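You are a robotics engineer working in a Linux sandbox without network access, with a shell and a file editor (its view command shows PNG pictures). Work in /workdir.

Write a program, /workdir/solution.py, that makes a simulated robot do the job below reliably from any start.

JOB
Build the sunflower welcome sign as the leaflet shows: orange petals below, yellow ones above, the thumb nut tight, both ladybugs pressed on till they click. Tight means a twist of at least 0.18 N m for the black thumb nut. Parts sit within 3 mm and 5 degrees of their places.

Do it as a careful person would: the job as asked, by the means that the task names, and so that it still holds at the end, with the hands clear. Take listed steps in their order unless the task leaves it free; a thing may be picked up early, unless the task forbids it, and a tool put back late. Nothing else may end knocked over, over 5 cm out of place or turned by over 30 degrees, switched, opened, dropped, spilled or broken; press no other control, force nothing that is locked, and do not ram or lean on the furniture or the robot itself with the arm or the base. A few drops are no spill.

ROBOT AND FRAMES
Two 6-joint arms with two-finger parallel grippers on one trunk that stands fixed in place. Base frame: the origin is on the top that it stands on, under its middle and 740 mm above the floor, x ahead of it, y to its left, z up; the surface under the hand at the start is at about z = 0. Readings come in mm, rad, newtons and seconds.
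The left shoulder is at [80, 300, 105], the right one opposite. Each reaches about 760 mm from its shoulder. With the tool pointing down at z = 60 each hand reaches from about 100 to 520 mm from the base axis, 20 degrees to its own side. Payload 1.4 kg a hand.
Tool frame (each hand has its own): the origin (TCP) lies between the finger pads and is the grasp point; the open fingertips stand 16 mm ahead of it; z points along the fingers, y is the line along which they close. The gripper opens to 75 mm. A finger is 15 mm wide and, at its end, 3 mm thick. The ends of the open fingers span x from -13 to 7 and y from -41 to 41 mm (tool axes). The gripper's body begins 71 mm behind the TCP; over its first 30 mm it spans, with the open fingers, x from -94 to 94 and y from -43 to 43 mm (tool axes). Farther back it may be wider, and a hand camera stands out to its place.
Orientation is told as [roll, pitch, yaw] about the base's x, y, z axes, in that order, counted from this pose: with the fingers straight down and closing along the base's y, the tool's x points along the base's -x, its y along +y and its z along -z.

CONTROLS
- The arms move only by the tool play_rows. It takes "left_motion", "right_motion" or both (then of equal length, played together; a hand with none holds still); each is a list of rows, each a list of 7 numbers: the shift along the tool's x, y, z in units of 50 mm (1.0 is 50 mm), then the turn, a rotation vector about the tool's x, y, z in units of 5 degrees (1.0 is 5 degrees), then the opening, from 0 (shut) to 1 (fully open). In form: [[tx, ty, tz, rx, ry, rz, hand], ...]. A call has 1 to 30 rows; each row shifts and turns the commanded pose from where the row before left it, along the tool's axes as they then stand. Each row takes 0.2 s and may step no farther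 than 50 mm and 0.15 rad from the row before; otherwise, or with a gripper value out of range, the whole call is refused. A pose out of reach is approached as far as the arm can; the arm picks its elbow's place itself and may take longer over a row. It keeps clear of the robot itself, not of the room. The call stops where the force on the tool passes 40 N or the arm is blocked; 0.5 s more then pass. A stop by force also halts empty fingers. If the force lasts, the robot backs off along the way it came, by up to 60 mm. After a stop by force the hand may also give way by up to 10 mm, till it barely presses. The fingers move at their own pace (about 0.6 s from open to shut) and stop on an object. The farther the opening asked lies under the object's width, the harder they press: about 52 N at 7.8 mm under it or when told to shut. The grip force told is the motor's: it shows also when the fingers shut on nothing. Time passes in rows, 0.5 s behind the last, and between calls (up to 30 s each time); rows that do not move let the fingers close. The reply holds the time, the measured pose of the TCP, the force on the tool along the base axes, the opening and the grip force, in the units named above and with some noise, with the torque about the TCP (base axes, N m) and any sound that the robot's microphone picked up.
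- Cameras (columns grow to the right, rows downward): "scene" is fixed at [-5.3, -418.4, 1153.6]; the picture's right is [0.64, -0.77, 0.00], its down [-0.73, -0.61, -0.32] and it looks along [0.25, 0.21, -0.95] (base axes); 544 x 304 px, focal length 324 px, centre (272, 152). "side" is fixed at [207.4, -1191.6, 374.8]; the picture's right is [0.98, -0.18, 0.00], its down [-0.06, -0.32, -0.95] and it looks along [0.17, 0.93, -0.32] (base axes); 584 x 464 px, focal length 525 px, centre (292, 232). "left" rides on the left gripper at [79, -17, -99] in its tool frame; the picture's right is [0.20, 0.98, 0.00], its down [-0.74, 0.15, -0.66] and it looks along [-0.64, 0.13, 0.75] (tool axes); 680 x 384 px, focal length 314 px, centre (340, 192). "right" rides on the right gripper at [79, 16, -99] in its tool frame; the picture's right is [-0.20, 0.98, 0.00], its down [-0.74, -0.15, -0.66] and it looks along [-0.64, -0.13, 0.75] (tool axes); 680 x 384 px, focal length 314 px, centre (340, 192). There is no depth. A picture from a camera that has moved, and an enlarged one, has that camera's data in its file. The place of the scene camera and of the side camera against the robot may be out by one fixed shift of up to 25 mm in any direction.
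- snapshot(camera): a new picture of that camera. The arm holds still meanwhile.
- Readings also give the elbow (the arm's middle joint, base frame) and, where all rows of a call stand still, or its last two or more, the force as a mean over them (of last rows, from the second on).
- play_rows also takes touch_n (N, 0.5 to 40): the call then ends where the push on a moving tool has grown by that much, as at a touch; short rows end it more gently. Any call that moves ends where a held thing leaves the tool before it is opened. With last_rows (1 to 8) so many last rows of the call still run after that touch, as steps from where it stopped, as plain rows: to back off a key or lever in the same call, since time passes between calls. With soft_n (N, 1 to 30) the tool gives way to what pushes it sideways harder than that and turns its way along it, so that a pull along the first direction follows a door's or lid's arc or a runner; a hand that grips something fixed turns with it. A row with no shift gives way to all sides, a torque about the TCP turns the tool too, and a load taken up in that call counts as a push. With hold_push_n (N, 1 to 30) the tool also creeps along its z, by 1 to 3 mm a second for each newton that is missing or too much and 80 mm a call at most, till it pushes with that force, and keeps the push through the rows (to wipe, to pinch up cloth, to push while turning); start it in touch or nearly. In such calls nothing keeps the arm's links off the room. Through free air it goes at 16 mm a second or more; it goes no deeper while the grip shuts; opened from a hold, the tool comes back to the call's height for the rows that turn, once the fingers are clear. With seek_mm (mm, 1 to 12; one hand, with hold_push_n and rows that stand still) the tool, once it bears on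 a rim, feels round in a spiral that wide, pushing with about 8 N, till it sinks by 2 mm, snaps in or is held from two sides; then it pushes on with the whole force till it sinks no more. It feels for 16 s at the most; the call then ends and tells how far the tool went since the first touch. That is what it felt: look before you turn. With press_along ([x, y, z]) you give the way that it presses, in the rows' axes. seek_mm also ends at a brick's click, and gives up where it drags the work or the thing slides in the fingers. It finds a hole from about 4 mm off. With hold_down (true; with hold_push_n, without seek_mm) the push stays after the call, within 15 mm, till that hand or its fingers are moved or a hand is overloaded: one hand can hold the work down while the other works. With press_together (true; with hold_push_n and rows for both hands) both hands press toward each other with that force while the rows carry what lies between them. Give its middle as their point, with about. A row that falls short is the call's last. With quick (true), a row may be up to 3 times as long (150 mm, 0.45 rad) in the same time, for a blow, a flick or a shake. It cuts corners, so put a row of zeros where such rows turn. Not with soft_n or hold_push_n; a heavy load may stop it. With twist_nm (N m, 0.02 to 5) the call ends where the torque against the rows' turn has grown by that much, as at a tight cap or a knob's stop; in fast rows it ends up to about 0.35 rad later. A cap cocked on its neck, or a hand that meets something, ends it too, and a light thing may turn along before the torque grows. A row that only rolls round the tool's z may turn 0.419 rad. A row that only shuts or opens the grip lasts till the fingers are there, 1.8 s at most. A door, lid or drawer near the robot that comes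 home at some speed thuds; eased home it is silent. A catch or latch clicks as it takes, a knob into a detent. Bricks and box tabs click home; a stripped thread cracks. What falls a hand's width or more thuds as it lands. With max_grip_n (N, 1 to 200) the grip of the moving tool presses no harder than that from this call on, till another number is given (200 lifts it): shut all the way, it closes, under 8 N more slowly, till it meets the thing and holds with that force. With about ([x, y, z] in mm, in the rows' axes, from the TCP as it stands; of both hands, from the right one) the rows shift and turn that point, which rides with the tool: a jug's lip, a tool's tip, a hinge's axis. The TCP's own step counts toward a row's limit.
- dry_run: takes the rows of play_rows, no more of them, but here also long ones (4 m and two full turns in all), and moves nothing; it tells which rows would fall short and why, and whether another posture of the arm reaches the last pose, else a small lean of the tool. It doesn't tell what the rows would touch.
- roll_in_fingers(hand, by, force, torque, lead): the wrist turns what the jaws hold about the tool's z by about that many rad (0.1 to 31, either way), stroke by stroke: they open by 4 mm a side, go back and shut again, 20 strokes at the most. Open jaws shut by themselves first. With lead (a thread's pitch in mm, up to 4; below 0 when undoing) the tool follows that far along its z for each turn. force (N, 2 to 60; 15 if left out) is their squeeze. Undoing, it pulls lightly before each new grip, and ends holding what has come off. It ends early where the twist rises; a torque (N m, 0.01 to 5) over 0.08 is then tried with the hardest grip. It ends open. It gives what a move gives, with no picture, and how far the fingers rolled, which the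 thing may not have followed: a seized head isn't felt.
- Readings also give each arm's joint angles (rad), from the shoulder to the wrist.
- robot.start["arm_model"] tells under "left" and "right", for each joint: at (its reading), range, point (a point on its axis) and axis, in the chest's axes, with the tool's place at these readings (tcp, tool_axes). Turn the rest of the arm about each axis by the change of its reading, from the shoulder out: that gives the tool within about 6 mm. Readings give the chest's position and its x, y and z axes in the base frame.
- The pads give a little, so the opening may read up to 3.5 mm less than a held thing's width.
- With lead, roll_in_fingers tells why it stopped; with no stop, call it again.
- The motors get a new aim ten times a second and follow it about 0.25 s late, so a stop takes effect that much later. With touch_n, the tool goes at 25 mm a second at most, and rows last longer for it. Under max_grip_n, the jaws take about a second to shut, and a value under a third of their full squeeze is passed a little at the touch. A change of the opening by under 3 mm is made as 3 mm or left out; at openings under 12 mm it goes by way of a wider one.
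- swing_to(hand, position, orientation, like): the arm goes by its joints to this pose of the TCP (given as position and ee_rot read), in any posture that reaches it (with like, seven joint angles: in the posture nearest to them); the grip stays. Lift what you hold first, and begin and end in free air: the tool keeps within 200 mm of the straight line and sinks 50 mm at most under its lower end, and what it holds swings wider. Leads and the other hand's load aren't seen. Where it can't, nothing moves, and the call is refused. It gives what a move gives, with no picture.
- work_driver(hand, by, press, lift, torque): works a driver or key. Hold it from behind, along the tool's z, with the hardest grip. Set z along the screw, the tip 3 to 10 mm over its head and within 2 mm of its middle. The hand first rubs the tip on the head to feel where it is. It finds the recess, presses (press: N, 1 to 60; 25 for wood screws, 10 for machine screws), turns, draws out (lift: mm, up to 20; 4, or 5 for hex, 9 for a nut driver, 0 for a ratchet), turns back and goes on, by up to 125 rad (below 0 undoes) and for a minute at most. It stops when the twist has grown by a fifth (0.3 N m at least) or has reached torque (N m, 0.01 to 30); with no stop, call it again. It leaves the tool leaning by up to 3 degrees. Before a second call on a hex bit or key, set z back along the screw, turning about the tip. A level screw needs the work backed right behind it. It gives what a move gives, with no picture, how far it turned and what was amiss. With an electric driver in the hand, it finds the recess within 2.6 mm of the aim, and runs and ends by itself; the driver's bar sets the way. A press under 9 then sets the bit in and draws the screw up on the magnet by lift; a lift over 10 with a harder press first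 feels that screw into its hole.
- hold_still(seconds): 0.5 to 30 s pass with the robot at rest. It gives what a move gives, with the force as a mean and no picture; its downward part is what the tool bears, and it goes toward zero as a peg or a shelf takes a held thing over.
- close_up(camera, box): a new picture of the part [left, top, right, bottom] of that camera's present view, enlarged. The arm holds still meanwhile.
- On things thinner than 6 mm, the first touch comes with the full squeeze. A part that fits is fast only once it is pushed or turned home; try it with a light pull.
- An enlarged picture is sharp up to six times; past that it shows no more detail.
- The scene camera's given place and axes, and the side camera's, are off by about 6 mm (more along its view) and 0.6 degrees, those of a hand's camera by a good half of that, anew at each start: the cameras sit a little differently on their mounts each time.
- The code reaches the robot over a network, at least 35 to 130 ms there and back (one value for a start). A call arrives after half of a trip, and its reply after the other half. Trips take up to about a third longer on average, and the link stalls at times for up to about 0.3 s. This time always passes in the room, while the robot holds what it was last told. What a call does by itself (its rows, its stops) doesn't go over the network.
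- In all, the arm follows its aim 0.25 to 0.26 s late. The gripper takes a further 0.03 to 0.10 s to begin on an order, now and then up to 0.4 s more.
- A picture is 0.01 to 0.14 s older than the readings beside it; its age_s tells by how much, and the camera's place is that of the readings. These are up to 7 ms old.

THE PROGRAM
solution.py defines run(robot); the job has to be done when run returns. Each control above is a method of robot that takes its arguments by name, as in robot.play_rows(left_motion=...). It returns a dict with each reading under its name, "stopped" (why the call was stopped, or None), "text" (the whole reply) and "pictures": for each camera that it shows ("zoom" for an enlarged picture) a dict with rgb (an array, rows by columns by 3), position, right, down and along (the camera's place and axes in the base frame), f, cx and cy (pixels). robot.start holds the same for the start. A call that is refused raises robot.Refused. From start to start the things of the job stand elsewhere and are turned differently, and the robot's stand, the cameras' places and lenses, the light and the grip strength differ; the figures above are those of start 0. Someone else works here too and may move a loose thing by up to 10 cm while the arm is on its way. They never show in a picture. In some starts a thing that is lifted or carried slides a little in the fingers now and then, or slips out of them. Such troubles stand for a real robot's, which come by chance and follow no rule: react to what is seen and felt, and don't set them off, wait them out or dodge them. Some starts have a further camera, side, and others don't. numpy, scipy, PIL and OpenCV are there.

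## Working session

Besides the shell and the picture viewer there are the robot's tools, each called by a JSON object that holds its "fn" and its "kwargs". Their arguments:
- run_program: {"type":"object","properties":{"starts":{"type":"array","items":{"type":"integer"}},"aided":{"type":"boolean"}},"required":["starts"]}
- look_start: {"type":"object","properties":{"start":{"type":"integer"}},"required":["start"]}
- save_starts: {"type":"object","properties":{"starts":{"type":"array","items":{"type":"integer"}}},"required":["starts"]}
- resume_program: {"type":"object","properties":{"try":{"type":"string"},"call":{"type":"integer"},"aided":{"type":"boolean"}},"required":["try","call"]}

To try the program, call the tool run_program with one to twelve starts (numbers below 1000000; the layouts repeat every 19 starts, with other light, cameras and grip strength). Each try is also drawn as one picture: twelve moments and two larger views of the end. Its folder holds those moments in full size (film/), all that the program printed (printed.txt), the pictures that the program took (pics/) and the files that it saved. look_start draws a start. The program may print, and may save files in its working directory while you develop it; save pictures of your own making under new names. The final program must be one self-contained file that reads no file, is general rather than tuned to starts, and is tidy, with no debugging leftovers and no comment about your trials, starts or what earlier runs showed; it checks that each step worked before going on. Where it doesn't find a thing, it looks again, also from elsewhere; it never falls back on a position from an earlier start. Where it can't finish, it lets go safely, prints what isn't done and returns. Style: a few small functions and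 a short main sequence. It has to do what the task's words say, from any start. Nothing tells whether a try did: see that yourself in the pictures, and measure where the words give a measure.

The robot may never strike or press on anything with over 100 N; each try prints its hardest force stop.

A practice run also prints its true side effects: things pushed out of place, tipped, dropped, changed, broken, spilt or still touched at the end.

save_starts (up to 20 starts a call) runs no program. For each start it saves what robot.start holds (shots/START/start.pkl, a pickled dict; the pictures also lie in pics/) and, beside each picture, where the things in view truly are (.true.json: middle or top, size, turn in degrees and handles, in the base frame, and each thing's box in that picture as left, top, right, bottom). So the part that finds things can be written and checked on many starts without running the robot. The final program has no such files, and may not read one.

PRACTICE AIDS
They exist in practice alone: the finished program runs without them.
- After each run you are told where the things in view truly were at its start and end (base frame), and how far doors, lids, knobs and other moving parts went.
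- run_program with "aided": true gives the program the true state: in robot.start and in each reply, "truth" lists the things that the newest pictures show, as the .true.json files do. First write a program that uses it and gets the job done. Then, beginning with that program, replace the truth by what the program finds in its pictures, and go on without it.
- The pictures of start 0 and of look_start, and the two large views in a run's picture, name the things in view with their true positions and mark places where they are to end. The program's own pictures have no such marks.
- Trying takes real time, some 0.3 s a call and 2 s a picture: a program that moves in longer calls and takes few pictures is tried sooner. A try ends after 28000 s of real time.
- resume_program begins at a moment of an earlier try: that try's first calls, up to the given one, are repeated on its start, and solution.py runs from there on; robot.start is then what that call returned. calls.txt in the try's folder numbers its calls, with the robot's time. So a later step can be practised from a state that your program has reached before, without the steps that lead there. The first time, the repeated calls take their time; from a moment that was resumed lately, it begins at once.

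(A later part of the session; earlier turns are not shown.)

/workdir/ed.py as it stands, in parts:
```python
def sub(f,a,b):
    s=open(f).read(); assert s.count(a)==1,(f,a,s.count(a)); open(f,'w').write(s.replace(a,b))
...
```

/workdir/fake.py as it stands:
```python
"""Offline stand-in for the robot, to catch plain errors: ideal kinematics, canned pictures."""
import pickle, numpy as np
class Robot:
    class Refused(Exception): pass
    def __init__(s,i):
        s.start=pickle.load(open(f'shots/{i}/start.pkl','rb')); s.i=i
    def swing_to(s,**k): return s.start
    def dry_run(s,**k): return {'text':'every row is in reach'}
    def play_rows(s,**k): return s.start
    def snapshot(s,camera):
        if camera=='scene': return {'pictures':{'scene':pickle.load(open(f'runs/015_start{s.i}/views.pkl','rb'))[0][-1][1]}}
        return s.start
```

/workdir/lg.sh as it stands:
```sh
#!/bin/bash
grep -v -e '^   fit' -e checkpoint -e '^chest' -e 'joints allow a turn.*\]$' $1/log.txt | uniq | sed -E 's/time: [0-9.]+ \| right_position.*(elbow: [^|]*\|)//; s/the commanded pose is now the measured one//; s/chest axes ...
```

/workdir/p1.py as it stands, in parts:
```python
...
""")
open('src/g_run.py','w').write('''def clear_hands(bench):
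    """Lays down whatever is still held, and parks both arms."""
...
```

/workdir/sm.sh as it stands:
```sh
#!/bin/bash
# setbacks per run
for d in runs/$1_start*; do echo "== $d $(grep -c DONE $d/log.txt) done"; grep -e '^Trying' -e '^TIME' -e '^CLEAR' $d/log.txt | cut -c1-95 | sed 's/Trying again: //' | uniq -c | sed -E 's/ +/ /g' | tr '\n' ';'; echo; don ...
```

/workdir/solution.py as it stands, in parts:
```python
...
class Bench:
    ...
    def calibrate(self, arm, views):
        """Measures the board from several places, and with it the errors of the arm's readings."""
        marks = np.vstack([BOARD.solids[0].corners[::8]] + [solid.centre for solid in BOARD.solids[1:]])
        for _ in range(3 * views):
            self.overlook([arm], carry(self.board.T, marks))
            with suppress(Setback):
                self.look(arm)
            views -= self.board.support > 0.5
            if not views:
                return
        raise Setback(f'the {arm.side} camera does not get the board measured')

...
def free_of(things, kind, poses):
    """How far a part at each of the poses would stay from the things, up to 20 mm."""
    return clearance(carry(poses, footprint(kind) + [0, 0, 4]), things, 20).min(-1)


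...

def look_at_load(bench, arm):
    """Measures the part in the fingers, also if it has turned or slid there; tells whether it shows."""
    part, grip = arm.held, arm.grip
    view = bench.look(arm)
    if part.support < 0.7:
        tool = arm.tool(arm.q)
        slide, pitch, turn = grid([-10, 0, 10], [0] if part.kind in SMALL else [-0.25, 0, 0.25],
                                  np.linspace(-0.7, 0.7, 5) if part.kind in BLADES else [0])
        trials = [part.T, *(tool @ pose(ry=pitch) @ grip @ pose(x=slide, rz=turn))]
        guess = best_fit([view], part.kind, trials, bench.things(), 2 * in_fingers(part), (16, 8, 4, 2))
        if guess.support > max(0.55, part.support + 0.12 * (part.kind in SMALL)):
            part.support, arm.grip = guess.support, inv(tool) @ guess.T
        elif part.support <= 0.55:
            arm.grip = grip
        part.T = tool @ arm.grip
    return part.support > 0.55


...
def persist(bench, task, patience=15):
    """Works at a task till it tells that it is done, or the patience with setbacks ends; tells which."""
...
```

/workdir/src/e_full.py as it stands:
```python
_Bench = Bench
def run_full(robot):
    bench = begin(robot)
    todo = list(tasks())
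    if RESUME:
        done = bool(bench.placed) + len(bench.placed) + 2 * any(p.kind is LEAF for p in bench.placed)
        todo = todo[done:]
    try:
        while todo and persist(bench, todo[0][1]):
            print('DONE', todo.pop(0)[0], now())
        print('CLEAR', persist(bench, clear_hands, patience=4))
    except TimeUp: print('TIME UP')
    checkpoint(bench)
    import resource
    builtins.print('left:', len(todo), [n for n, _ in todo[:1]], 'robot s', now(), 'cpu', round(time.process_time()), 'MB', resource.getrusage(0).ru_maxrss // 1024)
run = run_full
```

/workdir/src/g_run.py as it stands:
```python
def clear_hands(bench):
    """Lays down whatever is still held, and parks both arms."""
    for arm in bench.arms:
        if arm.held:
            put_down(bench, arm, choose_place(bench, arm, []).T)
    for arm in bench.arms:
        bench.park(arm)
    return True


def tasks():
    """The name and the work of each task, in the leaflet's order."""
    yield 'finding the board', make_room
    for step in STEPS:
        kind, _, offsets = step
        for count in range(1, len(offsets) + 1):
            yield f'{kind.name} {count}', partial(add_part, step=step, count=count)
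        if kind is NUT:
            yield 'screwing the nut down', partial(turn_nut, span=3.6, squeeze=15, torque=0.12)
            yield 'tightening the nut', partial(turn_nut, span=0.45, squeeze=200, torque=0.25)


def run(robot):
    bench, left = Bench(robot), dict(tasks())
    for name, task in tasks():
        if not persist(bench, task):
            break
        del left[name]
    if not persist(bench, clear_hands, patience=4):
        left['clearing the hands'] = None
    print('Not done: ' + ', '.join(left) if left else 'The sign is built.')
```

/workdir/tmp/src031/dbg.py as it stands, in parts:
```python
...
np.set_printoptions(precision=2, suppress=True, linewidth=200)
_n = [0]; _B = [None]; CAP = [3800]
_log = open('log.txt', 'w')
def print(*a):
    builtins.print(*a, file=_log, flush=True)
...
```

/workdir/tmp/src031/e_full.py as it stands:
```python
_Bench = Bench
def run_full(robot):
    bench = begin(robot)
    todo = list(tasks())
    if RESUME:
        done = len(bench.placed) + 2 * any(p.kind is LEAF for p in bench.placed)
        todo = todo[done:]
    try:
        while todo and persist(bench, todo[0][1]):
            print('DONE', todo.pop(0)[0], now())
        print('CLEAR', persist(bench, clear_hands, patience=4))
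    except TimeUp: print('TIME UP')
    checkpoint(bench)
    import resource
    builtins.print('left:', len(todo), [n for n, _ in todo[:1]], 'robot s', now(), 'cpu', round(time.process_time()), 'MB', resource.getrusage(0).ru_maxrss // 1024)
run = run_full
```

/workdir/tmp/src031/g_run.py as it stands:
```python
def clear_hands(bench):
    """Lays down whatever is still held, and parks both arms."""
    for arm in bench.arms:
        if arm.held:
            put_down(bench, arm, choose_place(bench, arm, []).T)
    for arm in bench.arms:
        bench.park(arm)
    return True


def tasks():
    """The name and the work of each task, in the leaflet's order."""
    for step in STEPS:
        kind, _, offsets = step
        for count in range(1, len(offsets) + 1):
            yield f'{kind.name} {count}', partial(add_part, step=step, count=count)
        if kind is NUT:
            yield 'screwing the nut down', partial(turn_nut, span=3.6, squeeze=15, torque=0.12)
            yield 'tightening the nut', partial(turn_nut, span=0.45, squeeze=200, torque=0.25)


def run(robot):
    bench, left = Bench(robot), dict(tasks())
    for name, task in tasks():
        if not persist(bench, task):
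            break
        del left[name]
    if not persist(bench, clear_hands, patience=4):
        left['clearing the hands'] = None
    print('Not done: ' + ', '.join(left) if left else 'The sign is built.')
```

```bash
cd /workdir; cat tmp/a.txt tmp/b.txt | sed -E 's/\[r[^]]*\]+/*/g'; pgrep -af t9.py
```

```text
14 70s orR1 orR1 orR1 orR1 orR4 >R9 orR4 stR1 yeR1 yeR1 yeR3 >L4 yeR1 >L5 yeR2 >R11 yeR4 seR1 thR5 leR4 >R6 leR1 laR2 laR2
0 74s orR1 orR1 orR1 >L5 orR2 >L7 orR4 >R11 orR6 stR2 yeR1 >L3 yeR1 >L4 yeR1 >L4 yeR1 >L9 yeR4 >L11 yeR5 seR2 thR2 leR3 ~R3* ~R2* >R7 leR1 laR2 laR5
1 68s orR1 orR1 orR1 orR1 orL5 >R7 orR4 >R7* stR1 yeR1 >L3 yeR1 >L4 yeR1 >R5 yeR1 >R7 yeR2 >L9 yeR4 seR1 leR1 leR5 laR2
6 81s orR1 orR1 orR1 orR3 >L4 orR1 orR5 stR1 yeR1 yeL2 yeL3 >L3 yeR1 >L4 yeR1 >L7 yeR1 seR1 leR1 >R12 leR4 laR2 >R10 laR5
11 87s orR1 orR1 orR2 orR2 >L4 orR1 ~L2* orL3* stR1 yeL2 yeL2 yeL3 >L4 yeR1 >L6 yeR1 >L6 yeR1 seR5 thR2 leR1 laR2 >R9 laR4
12 37s orR1 orR1 orL3 >L3 orR1 >L4 orR1 >R6 orR2 stR1 yeR1 yeR2 yeR3 >L4 yeR1 >L5 yeR1 >L7 yeR1 seR2 thR2 leR2 leR4 laR4
13 90s orR1 orR1 orR2 orR2 >L4 orR1 >L5* orR1 stR1 yeR2 >L3 yeR1 >L3 yeR1 yeL4 >L4 yeR1 yeR7* seR1 leR2 ~R2* >R5* leR4 laR2 laR5
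2 71s orR1 orR1 orR1 orR1 orR2 ~L2* >L3* orR1 stR1 yeR1 yeR2 yeR2 >L4 yeR1 >L6 yeR1 >L3* yeR1 seR1 thR2 leR1 >R6* leR1 >R6 laR1
3 42s orL2 orL2 orR2 orL3 orL3 >L4* orL1 stR2 yeR1 yeL2 yeL2 yeL2 >L4 yeR1 >L6 yeR2 seR2 >R5* thR2 leR2
4 52s orR1 orR1 orR1 orR1 orR1 >L4 orR1 stR3 yeR1 yeR2 >L3 yeR1 >L4 yeR1 >L6 yeR1 >L6 yeR1 seR1 thR2 leR2 >R5* leR1 laR2 >R5* laR2
5 71s orR1 orR1 orR3 orR4 >L4 orR1 >L4* orR1 stR1 yeR2 yeR2 >L4 yeR1 >L4 yeR1 >L4 yeR1 >L8 yeR1 seR1 thR3 >R7* leR1 ~R3* >R7 leR1 laR1 laR4
7 51s orR1 orR2 orR2 orL2 orR3 >R7 orR1 stR1 yeR3 yeL3 >L4 yeR1 >L4 yeR1 yeL4 >L4* yeR1 seR1 thR5 leR1 leR3
8 82s orR1 orR1 >L4 orR1 >L4 orR1 >L6 orR1 >R8 orR1 stR1 yeR1 yeR1 yeR2 yeR3 >L4 yeR1 ~L6* ~L3* >R7* yeR1 seR1 thR3 >R5 leR1 ~R3* ~R1* leR3* laR1 >R11 laR2
9 38s orR1 orR1 orR2 orR3 >L4 orR1 >L5 orR1 stR1 yeR1 >L3 yeR1 >L3 yeR1 >L4 yeR1 >L5 yeR1 >L6 yeR1 seR1 thR2 leR1 leR2 laR2
10 77s orR1 orR1 orR1 orR2 orR3 >L5 orR1 stR3 yeR1 yeR1 >L3 yeR1 >L4 yeR1 >L4 yeR1 >L9 yeR1 seR1 thR2 >R6 leR1 ~R4* ~R2* >R5* leR1 laR1 ~R5* >R8 laR2
```

```bash
cd /workdir; ./sm.sh 031 | cut -c1-700; python -m pyflakes solution.py 2>&1 | head
```

```text
== runs/031_start39 19 done
 1 the orange petal is not where it was; 1 the orange petal may not sit right; 1 the star plate is not where it was; 1 the ladybug does not click; 1 the ladybug may not sit right; 1 the board does not show; 8 the board is not where it was; 1 stopped in row 5 (right hand): the held thing left the tool; the commanded pose i; 1 the board does not show; 28 the board is not where it was; 1 CLEAR False;
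== runs/031_start42 21 done
 1 the orange petal is not where it was; 4 the arm fell short; 1 the fingers did not get the leaf; 1 stopped in row 18 (right hand): the force on the tool passed its limit at 42 N (t; 1 the ladybug may not sit right; 1 the way is out of reach; 1 CLEAR True;
== runs/031_start45 21 done
 1 the way is out of reach; 2 the robot is in its own way; 1 the way is out of reach; 1 the yellow petal is not where it was; 1 the way is out of reach; 1 the ladybug may not sit right; 1 CLEAR True;
== runs/031_start46 21 done
 1 the ladybug is not where it was; 1 CLEAR True;
== runs/031_start49 19 done
 1 the ladybug may not sit right; 1 the board does not show; 30 the board is not in sight; 1 stopped in row 5 (right hand): the held thing left the tool; the commanded pose i; 1 the board is not where it was; 1 the right camera does not get the board measured; 1 stopped in row 16 (right hand): the held thing left the tool; the commanded pose ; 1 the part does not get down to the table; 1 the board is not where it was; 1 stopped in row 8 (right hand): the held thing left the tool; the commanded pose i; 1 the board is not where it was; 1 CLEAR False;
== runs/031_start50 21 done
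 1 the orange petal is not where it was; 1 CLEAR True;
== runs/031_start51 21 done
 1 the orange petal is not where it was; 1 the way is out of reach; 1 CLEAR True;
== runs/031_start52 5 done
 1 the orange petal is not where it was; 2 the robot is in its own way; 1 the orange petal is not where it was; 1 CLEAR True;
== runs/031_start53 19 done
 1 the orange petal is not where it was; 4 the robot is in its own way; 1 the yellow petal is not where it was; 1 the arm fell short; 1 the robot is in its own way; 1 the yellow petal is not where it was; 1 the ladybug may not sit right; 4 the board is not where it was; 37 the board is not in sight; 1 CLEAR False;
== runs/031_start54 21 done
 2 the ladybug is not where it was; 1 the ladybug does not click; 1 the ladybug may not sit right; 1 CLEAR True;
== runs/031_start55 20 done
 1 the orange petal is not where it was; 1 the thumb nut may not sit right; 1 the ladybug is not where it was; 4 the ladybug does not click; 1 the ladybug is not where it was; 1 the ladybug does not click; 1 stopped in row 10 (right hand): the held thing left the tool; the commanded pose ; 1 the ladybug does not click; 1 the ladybug does not go down; 2 the ladybug is not where it was; 1 the arm fell short; 2 the ladybug does not go down; 1 stopped in row 14 (right hand): the force on the tool passed its limit at 40 N (t; 1 stopped in row 11 (right hand): the force on the tool passed its limit at 40 N (t; 2 the ladybug does not go down; 1 TIME UP;
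== runs/031_start56 21 done
 1 stopped in row 12 (right hand): the held thing left the tool; the commanded pose ; 1 CLEAR True;
python3.13: No module named pyflakes
```

```bash
cd /workdir; PYTHONPATH=. python - <<'EOF'
from ed import *
G_='src/g_run.py'
sub(F,"""    look_at_load(bench, arm)
    if free_of(""","""    with suppress(Setback):
        look_at_load(bench, arm)
    if free_of(""")
sub(G_,"""    if not persist(bench, clear_hands, patience=4):
""","""    bench.board_lost, bench.lost = False, None
    if not persist(bench, clear_hands, patience=4):
""")
sub('src/e_full.py',"        print('CLEAR'","        bench.board_lost, bench.lost = False, None\n        print('CLEAR'")
EOF
sed -i 's/CAP = \[3800\]/CAP = [3300]/' src/dbg.py; grep -h '^left' runs/031_*/printed.txt; ./mk.sh src/dbg.py src/e_full.py; cp solution.py tmp/sol033.py
```

```text
left: 2 ['ladybug 1'] robot s 2620.8 cpu 363 MB 514
left: 0 [] robot s 2631.2 cpu 283 MB 453
left: 0 [] robot s 2593.2 cpu 308 MB 502
left: 0 [] robot s 2835.5 cpu 270 MB 249
left: 2 ['ladybug 1'] robot s 2655.1 cpu 316 MB 532
left: 0 [] robot s 2313.1 cpu 213 MB 264
left: 0 [] robot s 2380.6 cpu 246 MB 251
left: 16 ['orange petal 6'] robot s 1838.1 cpu 407 MB 491
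left: 2 ['ladybug 1'] robot s 2682.1 cpu 364 MB 463
left: 0 [] robot s 2609.0 cpu 291 MB 521
left: 1 ['ladybug 2'] robot s 3889.8 cpu 477 MB 523
left: 0 [] robot s 2530.0 cpu 276 MB 472
```

{"fn": "run_program", "kwargs": {"starts": [68,72,58,74,71,57,59,60,62,63,66,67]}}

```text
start 68: the program ran to its end; ended at 2333 s after 881 calls; force stops 0; side effects: none; picture: runs/033_start68/film.png
truly, at the start (base frame, mm): blue sign board middle [297.0, -165.0, 39.0], turned -90.0 degrees; orange petal middle [174.0, 60.0, 6.0], turned -2.0 degrees; orange petal middle [260.0, 139.0, 6.0], turned 0.0 degrees; orange petal middle [330.0, 60.0, 6.0], turned -9.0 degrees; orange petal middle [417.0, 156.0, 6.0], turned 29.0 degrees; orange petal middle [470.0, -273.0, 6.0], turned 100.0 degrees; orange petal middle [649.0, 201.0, 6.0], turned 71.0 degrees; star plate middle [420.0, -446.0, 8.0], turned -83.0 degrees; yellow petal middle [175.0, 230.0, 6.0], turned -25.0 degrees; yellow petal middle [391.0, 369.0, 6.0], turned 120.0 degrees; yellow petal middle [485.0, 263.0, 6.0], turned -175.0 degrees; yellow petal middle [311.0, 264.0, 6.0], turned 21.0 degrees; yellow petal middle [531.0, 376.0, 6.0], turned 18.0 degrees; yellow petal middle [584.0, 108.0, 6.0], turned -179.0 degrees; brown seed disc middle [595.0, -503.0, 11.0], turned -90.0 degrees; green wooden leaf middle [279.0, -586.0, 6.0], turned 71.0 degrees
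truly, at the end (base frame, mm): blue sign board middle [298.0, -164.0, 39.0], turned -90.0 degrees; orange petal middle [236.0, -74.0, 22.0], turned 150.0 degrees; orange petal middle [298.0, -179.0, 22.0], turned -90.0 degrees; orange petal middle [358.0, -143.0, 22.0], turned -30.0 degrees; orange petal middle [297.0, -38.0, 22.0], turned 90.0 degrees; orange petal middle [237.0, -144.0, 22.0], turned -150.0 degrees; orange petal middle [357.0, -73.0, 22.0], turned 31.0 degrees; star plate middle [297.0, -108.0, 35.0], turned -30.0 degrees; yellow petal middle [362.0, -108.0, 38.0], turned 0.0 degrees; yellow petal middle [265.0, -51.0, 38.0], turned 120.0 degrees; yellow petal middle [233.0, -108.0, 38.0], turned -180.0 degrees; yellow petal middle [330.0, -52.0, 38.0], turned 59.0 degrees; yellow petal middle [264.0, -164.0, 38.0], turned -120.0 degrees; yellow petal middle [329.0, -165.0, 38.0], turned -61.0 degrees; brown seed disc middle [298.0, -108.0, 55.0], turned -31.0 degrees; green wooden leaf middle [368.0, -274.0, 22.0], turned -71.0 degrees
left: 0 [] robot s 2333.1 cpu 222 MB 410

start 72: the program ran to its end; ended at 2369 s after 929 calls; force stops 0; side effects: none; picture: runs/033_start72/film.png
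truly, at the start (base frame, mm): blue sign board middle [272.0, -265.0, 39.0], turned -90.0 degrees; orange petal middle [210.0, -35.0, 6.0], turned 0.0 degrees; orange petal middle [260.0, 38.0, 6.0], turned 172.0 degrees; orange petal middle [329.0, -43.0, 6.0], turned 5.0 degrees; orange petal middle [454.0, -158.0, 6.0], turned -99.0 degrees; orange petal middle [465.0, -313.0, 6.0], turned -14.0 degrees; orange petal middle [463.0, 40.0, 6.0], turned -154.0 degrees; star plate middle [381.0, -544.0, 8.0], turned -89.0 degrees; yellow petal middle [14.0, 91.0, 6.0], turned -177.0 degrees; yellow petal middle [77.0, -104.0, 6.0], turned -166.0 degrees; yellow petal middle [245.0, 141.0, 6.0], turned 90.0 degrees; yellow petal middle [224.0, 245.0, 6.0], turned -178.0 degrees; yellow petal middle [452.0, 317.0, 6.0], turned 85.0 degrees; yellow petal middle [423.0, 185.0, 6.0], turned -40.0 degrees; brown seed disc middle [87.0, -539.0, 11.0], turned -179.0 degrees; green wooden leaf middle [650.0, -516.0, 6.0], turned 33.0 degrees
truly, at the end (base frame, mm): blue sign board middle [274.0, -264.0, 39.0], turned -90.0 degrees; orange petal middle [273.0, -278.0, 22.0], turned -90.0 degrees; orange petal middle [213.0, -173.0, 21.0], turned 150.0 degrees; orange petal middle [275.0, -138.0, 21.0], turned 90.0 degrees; orange petal middle [335.0, -173.0, 22.0], turned 29.0 degrees; orange petal middle [334.0, -244.0, 21.0], turned -30.0 degrees; orange petal middle [213.0, -242.0, 22.0], turned -151.0 degrees; star plate middle [274.0, -208.0, 35.0], turned -33.0 degrees; yellow petal middle [208.0, -205.0, 38.0], turned 177.0 degrees; yellow petal middle [244.0, -151.0, 38.0], turned 117.0 degrees; yellow petal middle [304.0, -265.0, 38.0], turned -60.0 degrees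; yellow petal middle [238.0, -263.0, 38.0], turned -123.0 degrees; yellow petal middle [339.0, -212.0, 38.0], turned -3.0 degrees; yellow petal middle [309.0, -154.0, 38.0], turned 57.0 degrees; brown seed disc middle [273.0, -208.0, 55.0], turned -59.0 degrees; green wooden leaf middle [203.0, -373.0, 22.0], turned -108.0 degrees
left: 0 [] robot s 2369.4 cpu 242 MB 546

start 58: the program ran to its end; ended at 2470 s after 953 calls; force stops 0; side effects: none; picture: runs/033_start58/film.png
truly, at the start (base frame, mm): blue sign board middle [269.0, -313.0, 39.0], turned -92.0 degrees; orange petal middle [170.0, -75.0, 6.0], turned 7.0 degrees; orange petal middle [292.0, 90.0, 6.0], turned 107.0 degrees; orange petal middle [314.0, -87.0, 6.0], turned 6.0 degrees; orange petal middle [331.0, -14.0, 6.0], turned 10.0 degrees; orange petal middle [438.0, -275.0, 6.0], turned 96.0 degrees; orange petal middle [479.0, -121.0, 6.0], turned 62.0 degrees; star plate middle [608.0, -662.0, 8.0], turned 10.0 degrees; yellow petal middle [137.0, 82.0, 6.0], turned 130.0 degrees; yellow petal middle [531.0, -16.0, 6.0], turned 179.0 degrees; yellow petal middle [183.0, 194.0, 6.0], turned -101.0 degrees; yellow petal middle [393.0, 80.0, 6.0], turned -78.0 degrees; yellow petal middle [291.0, 209.0, 6.0], turned 174.0 degrees; yellow petal middle [540.0, 76.0, 6.0], turned 25.0 degrees; brown seed disc middle [222.0, -588.0, 11.0], turned 2.0 degrees; green wooden leaf middle [4.0, -702.0, 6.0], turned 161.0 degrees
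truly, at the end (base frame, mm): blue sign board middle [267.0, -312.0, 39.0], turned -92.0 degrees; orange petal middle [267.0, -326.0, 22.0], turned -92.0 degrees; orange petal middle [210.0, -219.0, 22.0], turned 148.0 degrees; orange petal middle [271.0, -186.0, 22.0], turned 88.0 degrees; orange petal middle [330.0, -223.0, 22.0], turned 28.0 degrees; orange petal middle [328.0, -293.0, 22.0], turned -32.0 degrees; orange petal middle [207.0, -289.0, 22.0], turned -152.0 degrees; star plate middle [269.0, -256.0, 35.0], turned -32.0 degrees; yellow petal middle [238.0, -198.0, 38.0], turned 118.0 degrees; yellow petal middle [204.0, -254.0, 38.0], turned 178.0 degrees; yellow petal middle [234.0, -312.0, 38.0], turned -122.0 degrees; yellow petal middle [303.0, -201.0, 38.0], turned 57.0 degrees; yellow petal middle [301.0, -313.0, 39.0], turned -60.0 degrees; yellow petal middle [334.0, -259.0, 38.0], turned -3.0 degrees; brown seed disc middle [269.0, -256.0, 55.0], turned 39.0 degrees; green wooden leaf middle [334.0, -424.0, 22.0], turned -73.0 degrees
left: 0 [] robot s 2470.2 cpu 226 MB 347

start 74: the program ran to its end; ended at 2104 s after 839 calls; force stops 0; side effects: none; picture: runs/033_start74/film.png
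truly, at the start (base frame, mm): blue sign board middle [305.0, -96.0, 39.0], turned 5.0 degrees; orange petal middle [198.0, 90.0, 6.0], turned 22.0 degrees; orange petal middle [344.0, 438.0, 6.0], turned 92.0 degrees; orange petal middle [181.0, 185.0, 6.0], turned 178.0 degrees; orange petal middle [349.0, 110.0, 6.0], turned 104.0 degrees; orange petal middle [470.0, 132.0, 6.0], turned -28.0 degrees; orange petal middle [542.0, 364.0, 6.0], turned 80.0 degrees; star plate middle [412.0, -322.0, 8.0], turned 0.0 degrees; yellow petal middle [262.0, 278.0, 6.0], turned -10.0 degrees; yellow petal middle [201.0, 426.0, 6.0], turned 146.0 degrees; yellow petal middle [661.0, 212.0, 6.0], turned 125.0 degrees; yellow petal middle [400.0, 334.0, 6.0], turned 157.0 degrees; yellow petal middle [384.0, 243.0, 6.0], turned -16.0 degrees; yellow petal middle [451.0, 448.0, 6.0], turned 106.0 degrees; brown seed disc middle [208.0, -347.0, 11.0], turned 174.0 degrees; green wooden leaf middle [124.0, -520.0, 6.0], turned 87.0 degrees
truly, at the end (base frame, mm): blue sign board middle [304.0, -98.0, 39.0], turned 5.0 degrees; orange petal middle [289.0, -160.0, 22.0], turned -53.0 degrees; orange petal middle [178.0, -109.0, 21.0], turned -175.0 degrees; orange petal middle [278.0, -39.0, 22.0], turned 66.0 degrees; orange petal middle [208.0, -46.0, 22.0], turned 125.0 degrees; orange petal middle [318.0, -97.0, 22.0], turned 5.0 degrees; orange petal middle [218.0, -167.0, 22.0], turned -115.0 degrees; star plate middle [248.0, -103.0, 35.0], turned 67.0 degrees; yellow petal middle [301.0, -65.0, 38.0], turned 35.0 degrees; yellow petal middle [196.0, -142.0, 38.0], turned -143.0 degrees; yellow petal middle [255.0, -168.0, 38.0], turned -85.0 degrees; yellow petal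 middle [241.0, -39.0, 38.0], turned 96.0 degrees; yellow petal middle [308.0, -130.0, 38.0], turned -24.0 degrees; yellow petal middle [189.0, -78.0, 38.0], turned 157.0 degrees; brown seed disc middle [247.0, -103.0, 55.0], turned -3.0 degrees; green wooden leaf middle [419.0, -157.0, 22.0], turned -13.0 degrees
left: 0 [] robot s 2104.5 cpu 167 MB 410

start 71: the program ran to its end; ended at 1878 s after 682 calls; force stops 0; side effects: none; picture: runs/033_start71/film.png
truly, at the start (base frame, mm): blue sign board middle [238.0, -328.0, 39.0], turned -89.0 degrees; orange petal middle [59.0, -156.0, 6.0], turned 56.0 degrees; orange petal middle [168.0, -79.0, 6.0], turned -95.0 degrees; orange petal middle [150.0, 28.0, 6.0], turned 176.0 degrees; orange petal middle [258.0, -44.0, 6.0], turned 5.0 degrees; orange petal middle [435.0, -282.0, 6.0], turned -178.0 degrees; orange petal middle [401.0, -53.0, 6.0], turned -52.0 degrees; star plate middle [315.0, -600.0, 8.0], turned -84.0 degrees; yellow petal middle [19.0, 161.0, 6.0], turned 123.0 degrees; yellow petal middle [188.0, 142.0, 6.0], turned 92.0 degrees; yellow petal middle [263.0, 46.0, 6.0], turned -3.0 degrees; yellow petal middle [320.0, 150.0, 6.0], turned 130.0 degrees; yellow petal middle [481.0, 71.0, 6.0], turned -4.0 degrees; yellow petal middle [471.0, 206.0, 6.0], turned -9.0 degrees; brown seed disc middle [135.0, -604.0, 11.0], turned 121.0 degrees; green wooden leaf middle [133.0, -762.0, 6.0], turned 66.0 degrees
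truly, at the end (base frame, mm): blue sign board middle [256.0, -326.0, 39.0], turned -89.0 degrees; orange petal middle [254.0, 216.0, 6.0], turned 105.0 degrees; orange petal middle [256.0, -340.0, 22.0], turned -90.0 degrees; orange petal middle [315.0, -233.0, 22.0], turned 31.0 degrees; orange petal middle [254.0, -200.0, 22.0], turned 91.0 degrees; orange petal middle [194.0, -236.0, 22.0], turned 151.0 degrees; orange petal middle [316.0, -303.0, 22.0], turned -29.0 degrees; star plate middle [315.0, -600.0, 8.0], turned -84.0 degrees; yellow petal middle [19.0, 161.0, 6.0], turned 123.0 degrees; yellow petal middle [188.0, 142.0, 6.0], turned 92.0 degrees; yellow petal middle [263.0, 46.0, 6.0], turned -3.0 degrees; yellow petal middle [320.0, 150.0, 6.0], turned 130.0 degrees; yellow petal middle [481.0, 71.0, 6.0], turned -4.0 degrees; yellow petal middle [471.0, 206.0, 6.0], turned -9.0 degrees; brown seed disc middle [135.0, -604.0, 11.0], turned 121.0 degrees; green wooden leaf middle [133.0, -762.0, 6.0], turned 66.0 degrees
left: 16 ['orange petal 6'] robot s 1878.3 cpu 400 MB 251

start 57: the program ran to its end; ended at 2389 s after 927 calls; force stops 0; side effects: none; picture: runs/033_start57/film.png
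truly, at the start (base frame, mm): blue sign board middle [312.0, -262.0, 39.0], turned 2.0 degrees; orange petal middle [258.0, 19.0, 6.0], turned 0.0 degrees; orange petal middle [258.0, 82.0, 6.0], turned 1.0 degrees; orange petal middle [323.0, 195.0, 6.0], turned 144.0 degrees; orange petal middle [188.0, -70.0, 6.0], turned -1.0 degrees; orange petal middle [516.0, 3.0, 6.0], turned -141.0 degrees; orange petal middle [445.0, 115.0, 6.0], turned 34.0 degrees; star plate middle [469.0, -490.0, 8.0], turned -100.0 degrees; yellow petal middle [329.0, 340.0, 6.0], turned 11.0 degrees; yellow petal middle [194.0, 260.0, 6.0], turned 157.0 degrees; yellow petal middle [382.0, 10.0, 6.0], turned 23.0 degrees; yellow petal middle [479.0, 233.0, 6.0], turned -154.0 degrees; yellow petal middle [493.0, 315.0, 6.0], turned 6.0 degrees; yellow petal middle [651.0, 183.0, 6.0], turned -28.0 degrees; brown seed disc middle [290.0, -636.0, 11.0], turned -89.0 degrees; green wooden leaf middle [37.0, -456.0, 6.0], turned -6.0 degrees
truly, at the end (base frame, mm): blue sign board middle [312.0, -263.0, 39.0], turned 2.0 degrees; orange petal middle [289.0, -203.0, 22.0], turned 62.0 degrees; orange petal middle [326.0, -262.0, 22.0], turned 2.0 degrees; orange petal middle [223.0, -327.0, 22.0], turned -118.0 degrees; orange petal middle [293.0, -325.0, 22.0], turned -58.0 degrees; orange petal middle [219.0, -206.0, 22.0], turned 122.0 degrees; orange petal middle [186.0, -267.0, 22.0], turned -178.0 degrees; star plate middle [255.0, -265.0, 35.0], turned 122.0 degrees; yellow petal middle [312.0, -296.0, 38.0], turned -28.0 degrees; yellow petal middle [198.0, -234.0, 39.0], turned 152.0 degrees; yellow petal middle [254.0, -200.0, 38.0], turned 92.0 degrees; yellow petal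 middle [311.0, -231.0, 38.0], turned 31.0 degrees; yellow petal middle [258.0, -330.0, 38.0], turned -88.0 degrees; yellow petal middle [200.0, -299.0, 38.0], turned -148.0 degrees; brown seed disc middle [257.0, -265.0, 55.0], turned -118.0 degrees; green wooden leaf middle [424.0, -328.0, 22.0], turned -16.0 degrees
left: 0 [] robot s 2388.6 cpu 230 MB 269

start 59: the program ran to its end; ended at 2738 s after 1051 calls; force stops 0; side effects: none; picture: runs/033_start59/film.png
truly, at the start (base frame, mm): blue sign board middle [330.0, -320.0, 39.0], turned -90.0 degrees; orange petal middle [507.0, -186.0, 6.0], turned -90.0 degrees; orange petal middle [384.0, -88.0, 6.0], turned 176.0 degrees; orange petal middle [198.0, -49.0, 6.0], turned -84.0 degrees; orange petal middle [408.0, -2.0, 6.0], turned 5.0 degrees; orange petal middle [517.0, -350.0, 6.0], turned -114.0 degrees; orange petal middle [591.0, 17.0, 6.0], turned -102.0 degrees; star plate middle [326.0, -594.0, 8.0], turned -90.0 degrees; yellow petal middle [242.0, 67.0, 6.0], turned -10.0 degrees; yellow petal middle [146.0, 191.0, 6.0], turned 20.0 degrees; yellow petal middle [378.0, 63.0, 6.0], turned 0.0 degrees; yellow petal middle [401.0, 228.0, 6.0], turned -136.0 degrees; yellow petal middle [333.0, 139.0, 6.0], turned -2.0 degrees; yellow petal middle [547.0, 193.0, 6.0], turned 81.0 degrees; brown seed disc middle [120.0, -555.0, 11.0], turned 89.0 degrees; green wooden leaf middle [114.0, -721.0, 6.0], turned -106.0 degrees
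truly, at the end (base frame, mm): blue sign board middle [330.0, -319.0, 39.0], turned -90.0 degrees; orange petal middle [391.0, -297.0, 22.0], turned -29.0 degrees; orange petal middle [270.0, -228.0, 22.0], turned 150.0 degrees; orange petal middle [269.0, -297.0, 22.0], turned -150.0 degrees; orange petal middle [330.0, -333.0, 22.0], turned -90.0 degrees; orange petal middle [330.0, -192.0, 22.0], turned 90.0 degrees; orange petal middle [391.0, -227.0, 22.0], turned 30.0 degrees; star plate middle [330.0, -262.0, 35.0], turned -31.0 degrees; yellow petal middle [265.0, -261.0, 38.0], turned 178.0 degrees; yellow petal middle [364.0, -207.0, 38.0], turned 59.0 degrees; yellow petal middle [299.0, -206.0, 38.0], turned 119.0 degrees; yellow petal middle [362.0, -319.0, 38.0], turned -60.0 degrees; yellow petal middle [297.0, -318.0, 38.0], turned -121.0 degrees; yellow petal middle [395.0, -264.0, 38.0], turned -2.0 degrees; brown seed disc middle [330.0, -263.0, 55.0], turned 177.0 degrees; green wooden leaf middle [260.0, -429.0, 22.0], turned -108.0 degrees
left: 0 [] robot s 2737.5 cpu 236 MB 563

start 60: the program ran to its end; ended at 2277 s after 880 calls; force stops 0; side effects: none; picture: runs/033_start60/film.png
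truly, at the start (base frame, mm): blue sign board middle [330.0, -120.0, 39.0], turned -90.0 degrees; orange petal middle [380.0, 119.0, 6.0], turned -4.0 degrees; orange petal middle [111.0, -68.0, 6.0], turned 83.0 degrees; orange petal middle [529.0, -148.0, 6.0], turned -60.0 degrees; orange petal middle [361.0, 200.0, 6.0], turned 12.0 degrees; orange petal middle [615.0, 263.0, 6.0], turned 109.0 degrees; orange petal middle [497.0, 129.0, 6.0], turned 17.0 degrees; star plate middle [419.0, -410.0, 8.0], turned -118.0 degrees; yellow petal middle [81.0, 118.0, 6.0], turned 159.0 degrees; yellow petal middle [353.0, 305.0, 6.0], turned -117.0 degrees; yellow petal middle [215.0, 259.0, 6.0], turned -26.0 degrees; yellow petal middle [231.0, 370.0, 6.0], turned -152.0 degrees; yellow petal middle [330.0, 459.0, 6.0], turned -69.0 degrees; yellow petal middle [481.0, 298.0, 6.0], turned 106.0 degrees; brown seed disc middle [218.0, -390.0, 11.0], turned 2.0 degrees; green wooden leaf middle [102.0, -459.0, 6.0], turned 72.0 degrees
truly, at the end (base frame, mm): blue sign board middle [331.0, -118.0, 39.0], turned -90.0 degrees; orange petal middle [392.0, -98.0, 22.0], turned -30.0 degrees; orange petal middle [271.0, -27.0, 21.0], turned 150.0 degrees; orange petal middle [331.0, -132.0, 21.0], turned -91.0 degrees; orange petal middle [271.0, -97.0, 21.0], turned -150.0 degrees; orange petal middle [331.0, 7.0, 21.0], turned 90.0 degrees; orange petal middle [392.0, -28.0, 22.0], turned 30.0 degrees; star plate middle [331.0, -62.0, 35.0], turned -85.0 degrees; yellow petal middle [303.0, -121.0, 38.0], turned -116.0 degrees; yellow petal middle [295.0, -9.0, 38.0], turned 125.0 degrees; yellow petal middle [397.0, -57.0, 38.0], turned 5.0 degrees; yellow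 petal middle [368.0, -115.0, 38.0], turned -55.0 degrees; yellow petal middle [267.0, -67.0, 38.0], turned -176.0 degrees; yellow petal middle [360.0, -4.0, 38.0], turned 64.0 degrees; brown seed disc middle [332.0, -61.0, 55.0], turned 180.0 degrees; green wooden leaf middle [261.0, -228.0, 22.0], turned -108.0 degrees
left: 0 [] robot s 2277.0 cpu 196 MB 264

start 62: the program ran to its end; ended at 2447 s after 942 calls; force stops 0; side effects: none; picture: runs/033_start62/film.png
truly, at the start (base frame, mm): blue sign board middle [298.0, -323.0, 39.0], turned -87.0 degrees; orange petal middle [115.0, 32.0, 6.0], turned -137.0 degrees; orange petal middle [285.0, -11.0, 6.0], turned 4.0 degrees; orange petal middle [431.0, -90.0, 6.0], turned -12.0 degrees; orange petal middle [605.0, 34.0, 6.0], turned 119.0 degrees; orange petal middle [520.0, -246.0, 6.0], turned -137.0 degrees; orange petal middle [473.0, -7.0, 6.0], turned -12.0 degrees; star plate middle [409.0, -596.0, 8.0], turned -89.0 degrees; yellow petal middle [418.0, 267.0, 6.0], turned 177.0 degrees; yellow petal middle [264.0, 121.0, 6.0], turned -169.0 degrees; yellow petal middle [378.0, 63.0, 6.0], turned 0.0 degrees; yellow petal middle [135.0, 202.0, 6.0], turned 100.0 degrees; yellow petal middle [501.0, 152.0, 6.0], turned 58.0 degrees; yellow petal middle [399.0, 169.0, 6.0], turned -173.0 degrees; brown seed disc middle [172.0, -594.0, 11.0], turned -78.0 degrees; green wooden leaf middle [415.0, -793.0, 6.0], turned 179.0 degrees
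truly, at the end (base frame, mm): blue sign board middle [296.0, -324.0, 39.0], turned -87.0 degrees; orange petal middle [231.0, -236.0, 22.0], turned 153.0 degrees; orange petal middle [297.0, -338.0, 22.0], turned -86.0 degrees; orange petal middle [289.0, -198.0, 22.0], turned 93.0 degrees; orange petal middle [235.0, -306.0, 22.0], turned -147.0 degrees; orange petal middle [352.0, -229.0, 22.0], turned 33.0 degrees; orange petal middle [356.0, -300.0, 22.0], turned -27.0 degrees; star plate middle [293.0, -268.0, 35.0], turned -27.0 degrees; yellow petal middle [328.0, -323.0, 39.0], turned -57.0 degrees; yellow petal middle [263.0, -326.0, 38.0], turned -117.0 degrees; yellow petal middle [259.0, -213.0, 38.0], turned 121.0 degrees; yellow petal middle [228.0, -271.0, 38.0], turned -177.0 degrees; yellow petal middle [358.0, -265.0, 38.0], turned 3.0 degrees; yellow petal middle [323.0, -210.0, 38.0], turned 63.0 degrees; brown seed disc middle [293.0, -268.0, 55.0], turned -15.0 degrees; green wooden leaf middle [233.0, -437.0, 22.0], turned -105.0 degrees
left: 0 [] robot s 2447.2 cpu 178 MB 263

start 63: the program ran to its end; ended at 2878 s after 1211 calls; force stops 1, the hardest at 40 N; side effects: none; picture: runs/033_start63/film.png
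truly, at the start (base frame, mm): blue sign board middle [288.0, -210.0, 39.0], turned -90.0 degrees; orange petal middle [253.0, 25.0, 6.0], turned -4.0 degrees; orange petal middle [260.0, 89.0, 6.0], turned 0.0 degrees; orange petal middle [369.0, 12.0, 6.0], turned -5.0 degrees; orange petal middle [382.0, 96.0, 6.0], turned -25.0 degrees; orange petal middle [516.0, 38.0, 6.0], turned 38.0 degrees; orange petal middle [506.0, -72.0, 6.0], turned 173.0 degrees; star plate middle [436.0, -514.0, 8.0], turned -94.0 degrees; yellow petal middle [130.0, 114.0, 6.0], turned -18.0 degrees; yellow petal middle [253.0, 315.0, 6.0], turned 153.0 degrees; yellow petal middle [404.0, 182.0, 6.0], turned 170.0 degrees; yellow petal middle [404.0, 280.0, 6.0], turned -162.0 degrees; yellow petal middle [506.0, 149.0, 6.0], turned -75.0 degrees; yellow petal middle [624.0, 274.0, 6.0], turned -43.0 degrees; brown seed disc middle [273.0, -506.0, 11.0], turned -88.0 degrees; green wooden leaf middle [133.0, -504.0, 6.0], turned 78.0 degrees
truly, at the end (base frame, mm): blue sign board middle [278.0, -201.0, 39.0], turned -89.0 degrees; orange petal middle [278.0, -215.0, 21.0], turned -89.0 degrees; orange petal middle [214.0, -112.0, 21.0], turned 152.0 degrees; orange petal middle [338.0, -178.0, 22.0], turned -29.0 degrees; orange petal middle [216.0, -182.0, 21.0], turned -149.0 degrees; orange petal middle [274.0, -75.0, 21.0], turned 92.0 degrees; orange petal middle [336.0, -108.0, 21.0], turned 32.0 degrees; star plate middle [276.0, -145.0, 35.0], turned -28.0 degrees; yellow petal middle [311.0, -200.0, 39.0], turned -57.0 degrees; yellow petal middle [211.0, -148.0, 38.0], turned -178.0 degrees; yellow petal middle [241.0, -90.0, 38.0], turned 122.0 degrees; yellow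 petal middle [246.0, -202.0, 38.0], turned -118.0 degrees; yellow petal middle [341.0, -142.0, 39.0], turned 2.0 degrees; yellow petal middle [306.0, -87.0, 38.0], turned 62.0 degrees; brown seed disc middle [276.0, -145.0, 55.0], turned -24.0 degrees; green wooden leaf middle [133.0, -504.0, 6.0], turned 78.0 degrees
left: 5 ['tightening the nut'] robot s 2877.6 cpu 210 MB 486

start 66: the program ran to its end; ended at 2427 s after 968 calls; force stops 0; side effects: none; picture: runs/033_start66/film.png
truly, at the start (base frame, mm): blue sign board middle [338.0, -228.0, 39.0], turned -88.0 degrees; orange petal middle [247.0, 323.0, 6.0], turned 71.0 degrees; orange petal middle [265.0, 66.0, 6.0], turned -12.0 degrees; orange petal middle [377.0, 0.0, 6.0], turned -1.0 degrees; orange petal middle [378.0, 89.0, 6.0], turned 0.0 degrees; orange petal middle [580.0, 214.0, 6.0], turned 0.0 degrees; orange petal middle [502.0, -71.0, 6.0], turned -91.0 degrees; star plate middle [411.0, -521.0, 8.0], turned -89.0 degrees; yellow petal middle [151.0, 14.0, 6.0], turned 71.0 degrees; yellow petal middle [121.0, 152.0, 6.0], turned -147.0 degrees; yellow petal middle [237.0, 168.0, 6.0], turned 153.0 degrees; yellow petal middle [376.0, 342.0, 6.0], turned -53.0 degrees; yellow petal middle [465.0, 212.0, 6.0], turned -177.0 degrees; yellow petal middle [501.0, 64.0, 6.0], turned 107.0 degrees; brown seed disc middle [231.0, -485.0, 11.0], turned -91.0 degrees; green wooden leaf middle [79.0, -605.0, 6.0], turned -163.0 degrees
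truly, at the end (base frame, mm): blue sign board middle [338.0, -229.0, 39.0], turned -88.0 degrees; orange petal middle [398.0, -205.0, 22.0], turned -28.0 degrees; orange petal middle [277.0, -210.0, 22.0], turned -148.0 degrees; orange petal middle [339.0, -242.0, 22.0], turned -88.0 degrees; orange petal middle [334.0, -103.0, 22.0], turned 92.0 degrees; orange petal middle [395.0, -135.0, 22.0], turned 32.0 degrees; orange petal middle [275.0, -140.0, 22.0], turned 152.0 degrees; star plate middle [336.0, -173.0, 35.0], turned -29.0 degrees; yellow petal middle [303.0, -117.0, 38.0], turned 121.0 degrees; yellow petal middle [400.0, -171.0, 38.0], turned 1.0 degrees; yellow petal middle [271.0, -173.0, 38.0], turned 180.0 degrees; yellow petal middle [304.0, -230.0, 38.0], turned -119.0 degrees; yellow petal middle [369.0, -228.0, 38.0], turned -58.0 degrees; yellow petal middle [368.0, -116.0, 38.0], turned 61.0 degrees; brown seed disc middle [335.0, -173.0, 55.0], turned 121.0 degrees; green wooden leaf middle [273.0, -341.0, 22.0], turned -106.0 degrees
left: 0 [] robot s 2427.3 cpu 215 MB 495

start 67: the program ran to its end; ended at 2469 s after 963 calls; force stops 0; side effects: none; picture: runs/033_start67/film.png
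truly, at the start (base frame, mm): blue sign board middle [330.0, -320.0, 39.0], turned -90.0 degrees; orange petal middle [235.0, -95.0, 6.0], turned 1.0 degrees; orange petal middle [149.0, -7.0, 6.0], turned 180.0 degrees; orange petal middle [346.0, -93.0, 6.0], turned 12.0 degrees; orange petal middle [385.0, -7.0, 6.0], turned -16.0 degrees; orange petal middle [510.0, -72.0, 6.0], turned -12.0 degrees; orange petal middle [473.0, 41.0, 6.0], turned 90.0 degrees; star plate middle [501.0, -607.0, 8.0], turned -89.0 degrees; yellow petal middle [204.0, 135.0, 6.0], turned -62.0 degrees; yellow petal middle [274.0, 232.0, 6.0], turned -175.0 degrees; yellow petal middle [466.0, 233.0, 6.0], turned 54.0 degrees; yellow petal middle [393.0, 114.0, 6.0], turned -122.0 degrees; yellow petal middle [518.0, -244.0, 6.0], turned 146.0 degrees; yellow petal middle [640.0, 158.0, 6.0], turned -55.0 degrees; brown seed disc middle [61.0, -497.0, 11.0], turned -82.0 degrees; green wooden leaf middle [574.0, -743.0, 6.0], turned -129.0 degrees
truly, at the end (base frame, mm): blue sign board middle [329.0, -320.0, 39.0], turned -90.0 degrees; orange petal middle [329.0, -334.0, 22.0], turned -90.0 degrees; orange petal middle [269.0, -299.0, 22.0], turned -150.0 degrees; orange petal middle [329.0, -194.0, 22.0], turned 90.0 degrees; orange petal middle [390.0, -299.0, 22.0], turned -30.0 degrees; orange petal middle [390.0, -229.0, 22.0], turned 30.0 degrees; orange petal middle [269.0, -229.0, 22.0], turned 150.0 degrees; star plate middle [329.0, -264.0, 35.0], turned -30.0 degrees; yellow petal middle [298.0, -208.0, 38.0], turned 119.0 degrees; yellow petal middle [264.0, -264.0, 38.0], turned 179.0 degrees; yellow petal middle [362.0, -209.0, 38.0], turned 59.0 degrees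; yellow petal middle [362.0, -321.0, 38.0], turned -60.0 degrees; yellow petal middle [296.0, -321.0, 38.0], turned -120.0 degrees; yellow petal middle [395.0, -265.0, 38.0], turned 0.0 degrees; brown seed disc middle [330.0, -264.0, 55.0], turned 68.0 degrees; green wooden leaf middle [399.0, -429.0, 22.0], turned -71.0 degrees
left: 0 [] robot s 2468.7 cpu 216 MB 398
```

```bash
cd /workdir; ./sm.sh 033 | cut -c1-600; echo; ./lg.sh runs/033_start71 170 | head -24; echo ...; ./lg.sh runs/033_start71 170 | awk '/DONE orange petal 5/{f=1} f' | head -30
```

```text
== runs/033_start57 22 done
 2 the orange petal is not where it was; 1 CLEAR True;
== runs/033_start58 22 done
 1 the orange petal does not get right above its place; 1 the star plate is not where it was; 1 the leaf is not where it was; 1 CLEAR True;
== runs/033_start59 22 done
 1 the orange petal is not where it was; 1 the fingers did not get the leaf; 1 the leaf is not where it was; 1 CLEAR True;
== runs/033_start60 22 done
 1 the leaf is not where it was; 1 something lies in the way to the ladybug; 1 CLEAR True;
== runs/033_start62 22 done
 1 CLEAR True;
== runs/033_start63 17 done
 2 the orange petal is not where it was; 1 stopped in row 7 (right hand): the force on the tool passed its limit at 40 N (th; 1 the yellow petal does not get right above its place; 2 the yellow petal is not where it was; 1 the fingers did not get the nut; 1 CLEAR True;
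== runs/033_start66 22 done
 1 the orange petal may not sit right; 1 the orange petal is not where it was; 1 the yellow petal is not where it was; 1 CLEAR True;
== runs/033_start67 22 done
 1 the orange petal is not where it was; 1 stopped in row 12 (left hand): the held thing left the tool; the commanded pose i; 1 the yellow petal is not where it was; 1 the way is out of reach; 1 CLEAR True;
== runs/033_start68 22 done
 1 stopped in row 8 (left hand): the held thing left the tool; the commanded pose is; 1 CLEAR True;
== runs/033_start71 6 done
 4 the robot is in its own way; 1 CLEAR True;
== runs/033_start72 22 done
 1 the orange petal is not where it was; 1 the robot is in its own way; 1 the fingers did not get the leaf; 1 CLEAR True;
== runs/033_start74 22 done
 2 the orange petal is not where it was; 1 CLEAR True;

 BEARINGS [1, 1, 6, 6, 2, 2, 1] [ 233. -331. 0. 0. -89.] [array([ 8., -10.]), array([ -2., -15.])] 76.8
 BEARINGS [1, 1, 6, 6, 2, 2, 1] [ 249. -325. 0. 0. -90.] [array([ 2., -12.]), array([ -4., -16.])] 129.8
DONE finding the board 129.8
orange petal right cost 0.7 [252. -44. 0. 0. 5.] r 319 grip [-5. 0. 2. 0. 0.] open 56 t 129.8
 width 44.0 grip [-5. -0. 4. 0. -0.]
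 seat [ 248. -200. 16. 0. 90.] grip [-4. -0. 3. 1. 0.] 0.95 t 158.7
 lined [ 0.4 -0.3 13.5 0.2 0. -0. ] 0.92 [-0. 6. 1. -1. -2. 2.]
 sink [-1.1 -0.5 0. -0.4 0.1 0.2] [-0.8, -0.3, 1.8] 182.4
 down True [-1.1 -0.5 0. -0.4 0.1 0.2] [-0.8, -0.3, 1.8]
 sits 1.0 [-0.1 0.5 -0.1 -0.1 -0. 0.4] 0.95 386
DONE orange petal 1 187.9
orange petal right cost 0.9 [396. -53. -0. 0. -53.] r 416 grip [-5. 0. 2. 0. 0.] open 56 t 187.9
 width 43.9 grip [-5. -0. 2. 0. 0.]
 seat [ 309. -305. 16. 0. -30.] grip [-4. 0. 2. 0. -0.] 0.92 t 217.5
 lined [ 1.1 -0.4 13.7 -0. 0.1 -0. ] 0.98 [1. 5. 2. 2. 3. 1.]
 sink [-0.5 0. -0. -0.1 -0. -0. ] [-0.6, -0.4, -1.1] 245.5
 down True [-0.5 0. -0. -0.1 -0. -0. ] [-0.6, -0.4, -1.1]
 sits 1.4 [-0.3 0.6 0.7 0.1 0.3 0.2] 0.84 389
DONE orange petal 2 250.8
orange petal right cost 1.4 [163. -82. -0. 0. -95.] r 240 grip [ -6. 0. 3. 11. 180.] open 56 t 250.8
 width 44.0 grip [ -6. -0. 3. 11. -180.]
 seat [ 248. -340. 16. 0. -90.] grip [ -7. 0. 3. 11. 180.] 0.92 t 280.9
 lined [ 0.2 0.7 12.6 0.2 -0.1 0.1] 0.94 [1. 4. 2. 1. 1. 0.]
 sink [ 0.1 0.6 -0.2 0.2 0. 0.2] [-0.9, -0.3, 0.9] 315.1
...
DONE orange petal 5 444.5
orange petal right cost 13.3 [ 42. -162. -0. 0. 60.] r 139 grip [-4. 0. 3. 11. 0.] open 56 t 444.5
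 DRY right hand would fall short: row 9, 10, 11, 12 (row 9: the arm would meet the robot's body; short by 4.0 mm and 0.035 rad; no clear posture reaches the last pose fro
Trying again: the robot is in its own way
orange petal right cost 17.1 [ 42. -162. -0. 0. 60.] r 139 grip [-3. 0. 4. 23. 0.] open 56 t 449.0
 DRY right hand would fall short: row 11, 12 (row 11: the arm would meet the robot's body; short by 12.0 mm and 0.0 rad; no clear posture reaches the last pose from here;
Trying again: the robot is in its own way
orange petal left cost 3.9 [ 42. -162. -0. 0. 60.] r 462 grip [ -5. -0. 6. 42. -179.] open 56 t 451.5
 DRY left hand would fall short: row 12 (row 12: the arm would meet the robot's body; short by 31.0 mm and 0.0 rad; no clear posture reaches the last pose from here)
Trying again: the robot is in its own way
orange petal right cost 4.2 [ 42. -162. -0. 0. 60.] r 139 grip [-5. 0. 4. 14. -7.] open 56 t 469.9
 width 44.2 grip [-5. 0. 5. 14. -7.]
 ferry [223. -34. 0. 0. -38.] grip [-5. -0. 5. 14. -6.] 0.97 t 510.2
orange petal right cost 7.7 [223. -34. 0. 0. -38.] r 312 grip [ -4. -0. 3. 9. 180.] open 56 t 536.9
 width 43.9 grip [ -5. -0. 3. 8. 180.]
 seat [ 187. -306. 16. 0. -150.] grip [ -6. 0. 2. 9. -180.] 0.84 t 576.4
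 DRY right hand would fall short: row 12 (row 12: the arm would meet the robot's body; short by 6.0 mm and 0.0 rad; no clear posture reaches the last pose from here; it d
Trying again: the robot is in its own way
 ferry [190. -50. 0. 0. -53.] grip [ -6. 0. 2. 9. -180.] 0.82 t 580.5
orange petal right cost 1.5 [190. -50. 0. 0. -53.] r 281 grip [ -4. 0. 3. 7. 179.] open 56 t 605.3
 width 44.0 grip [ -2. -0. 3. 7. 179.]
 ferry [243. -95. 0. 0. 160.] grip [ -5. -0. 3. 6. 179.] 0.95 t 645.9
orange petal right cost 1.8 [243. -95. 0. 0. 160.] r 275 grip [ -3. 0. 4. 7. 179.] open 56 t 675.4
 width 44.0 grip [ -3. 0. 3. 7. 179.]
 ferry [183. -69. 0. 0. 156.] grip [ -3. -0. 3. 7. 179.] 0.89 t 715.9
orange petal right cost 1.5 [183. -69. 0. 0. 156.] r 261 grip [-6. 0. 4. 3. -0.] open 56 t 741.0
 width 43.9 grip [-6. 0. 3. 3. -0.]
 ferry [236. -88. 0. 0. 144.] grip [-5. 0. 3. 4. -0.] 0.92 t 787.4
orange petal right cost 1.6 [236. -88. 0. 0. 144.] r 275 grip [ -6. 0. 3. 4. -173.] open 56 t 812.2
 width 44.4 grip [ -6. -0. 4. 4. -173.]
```

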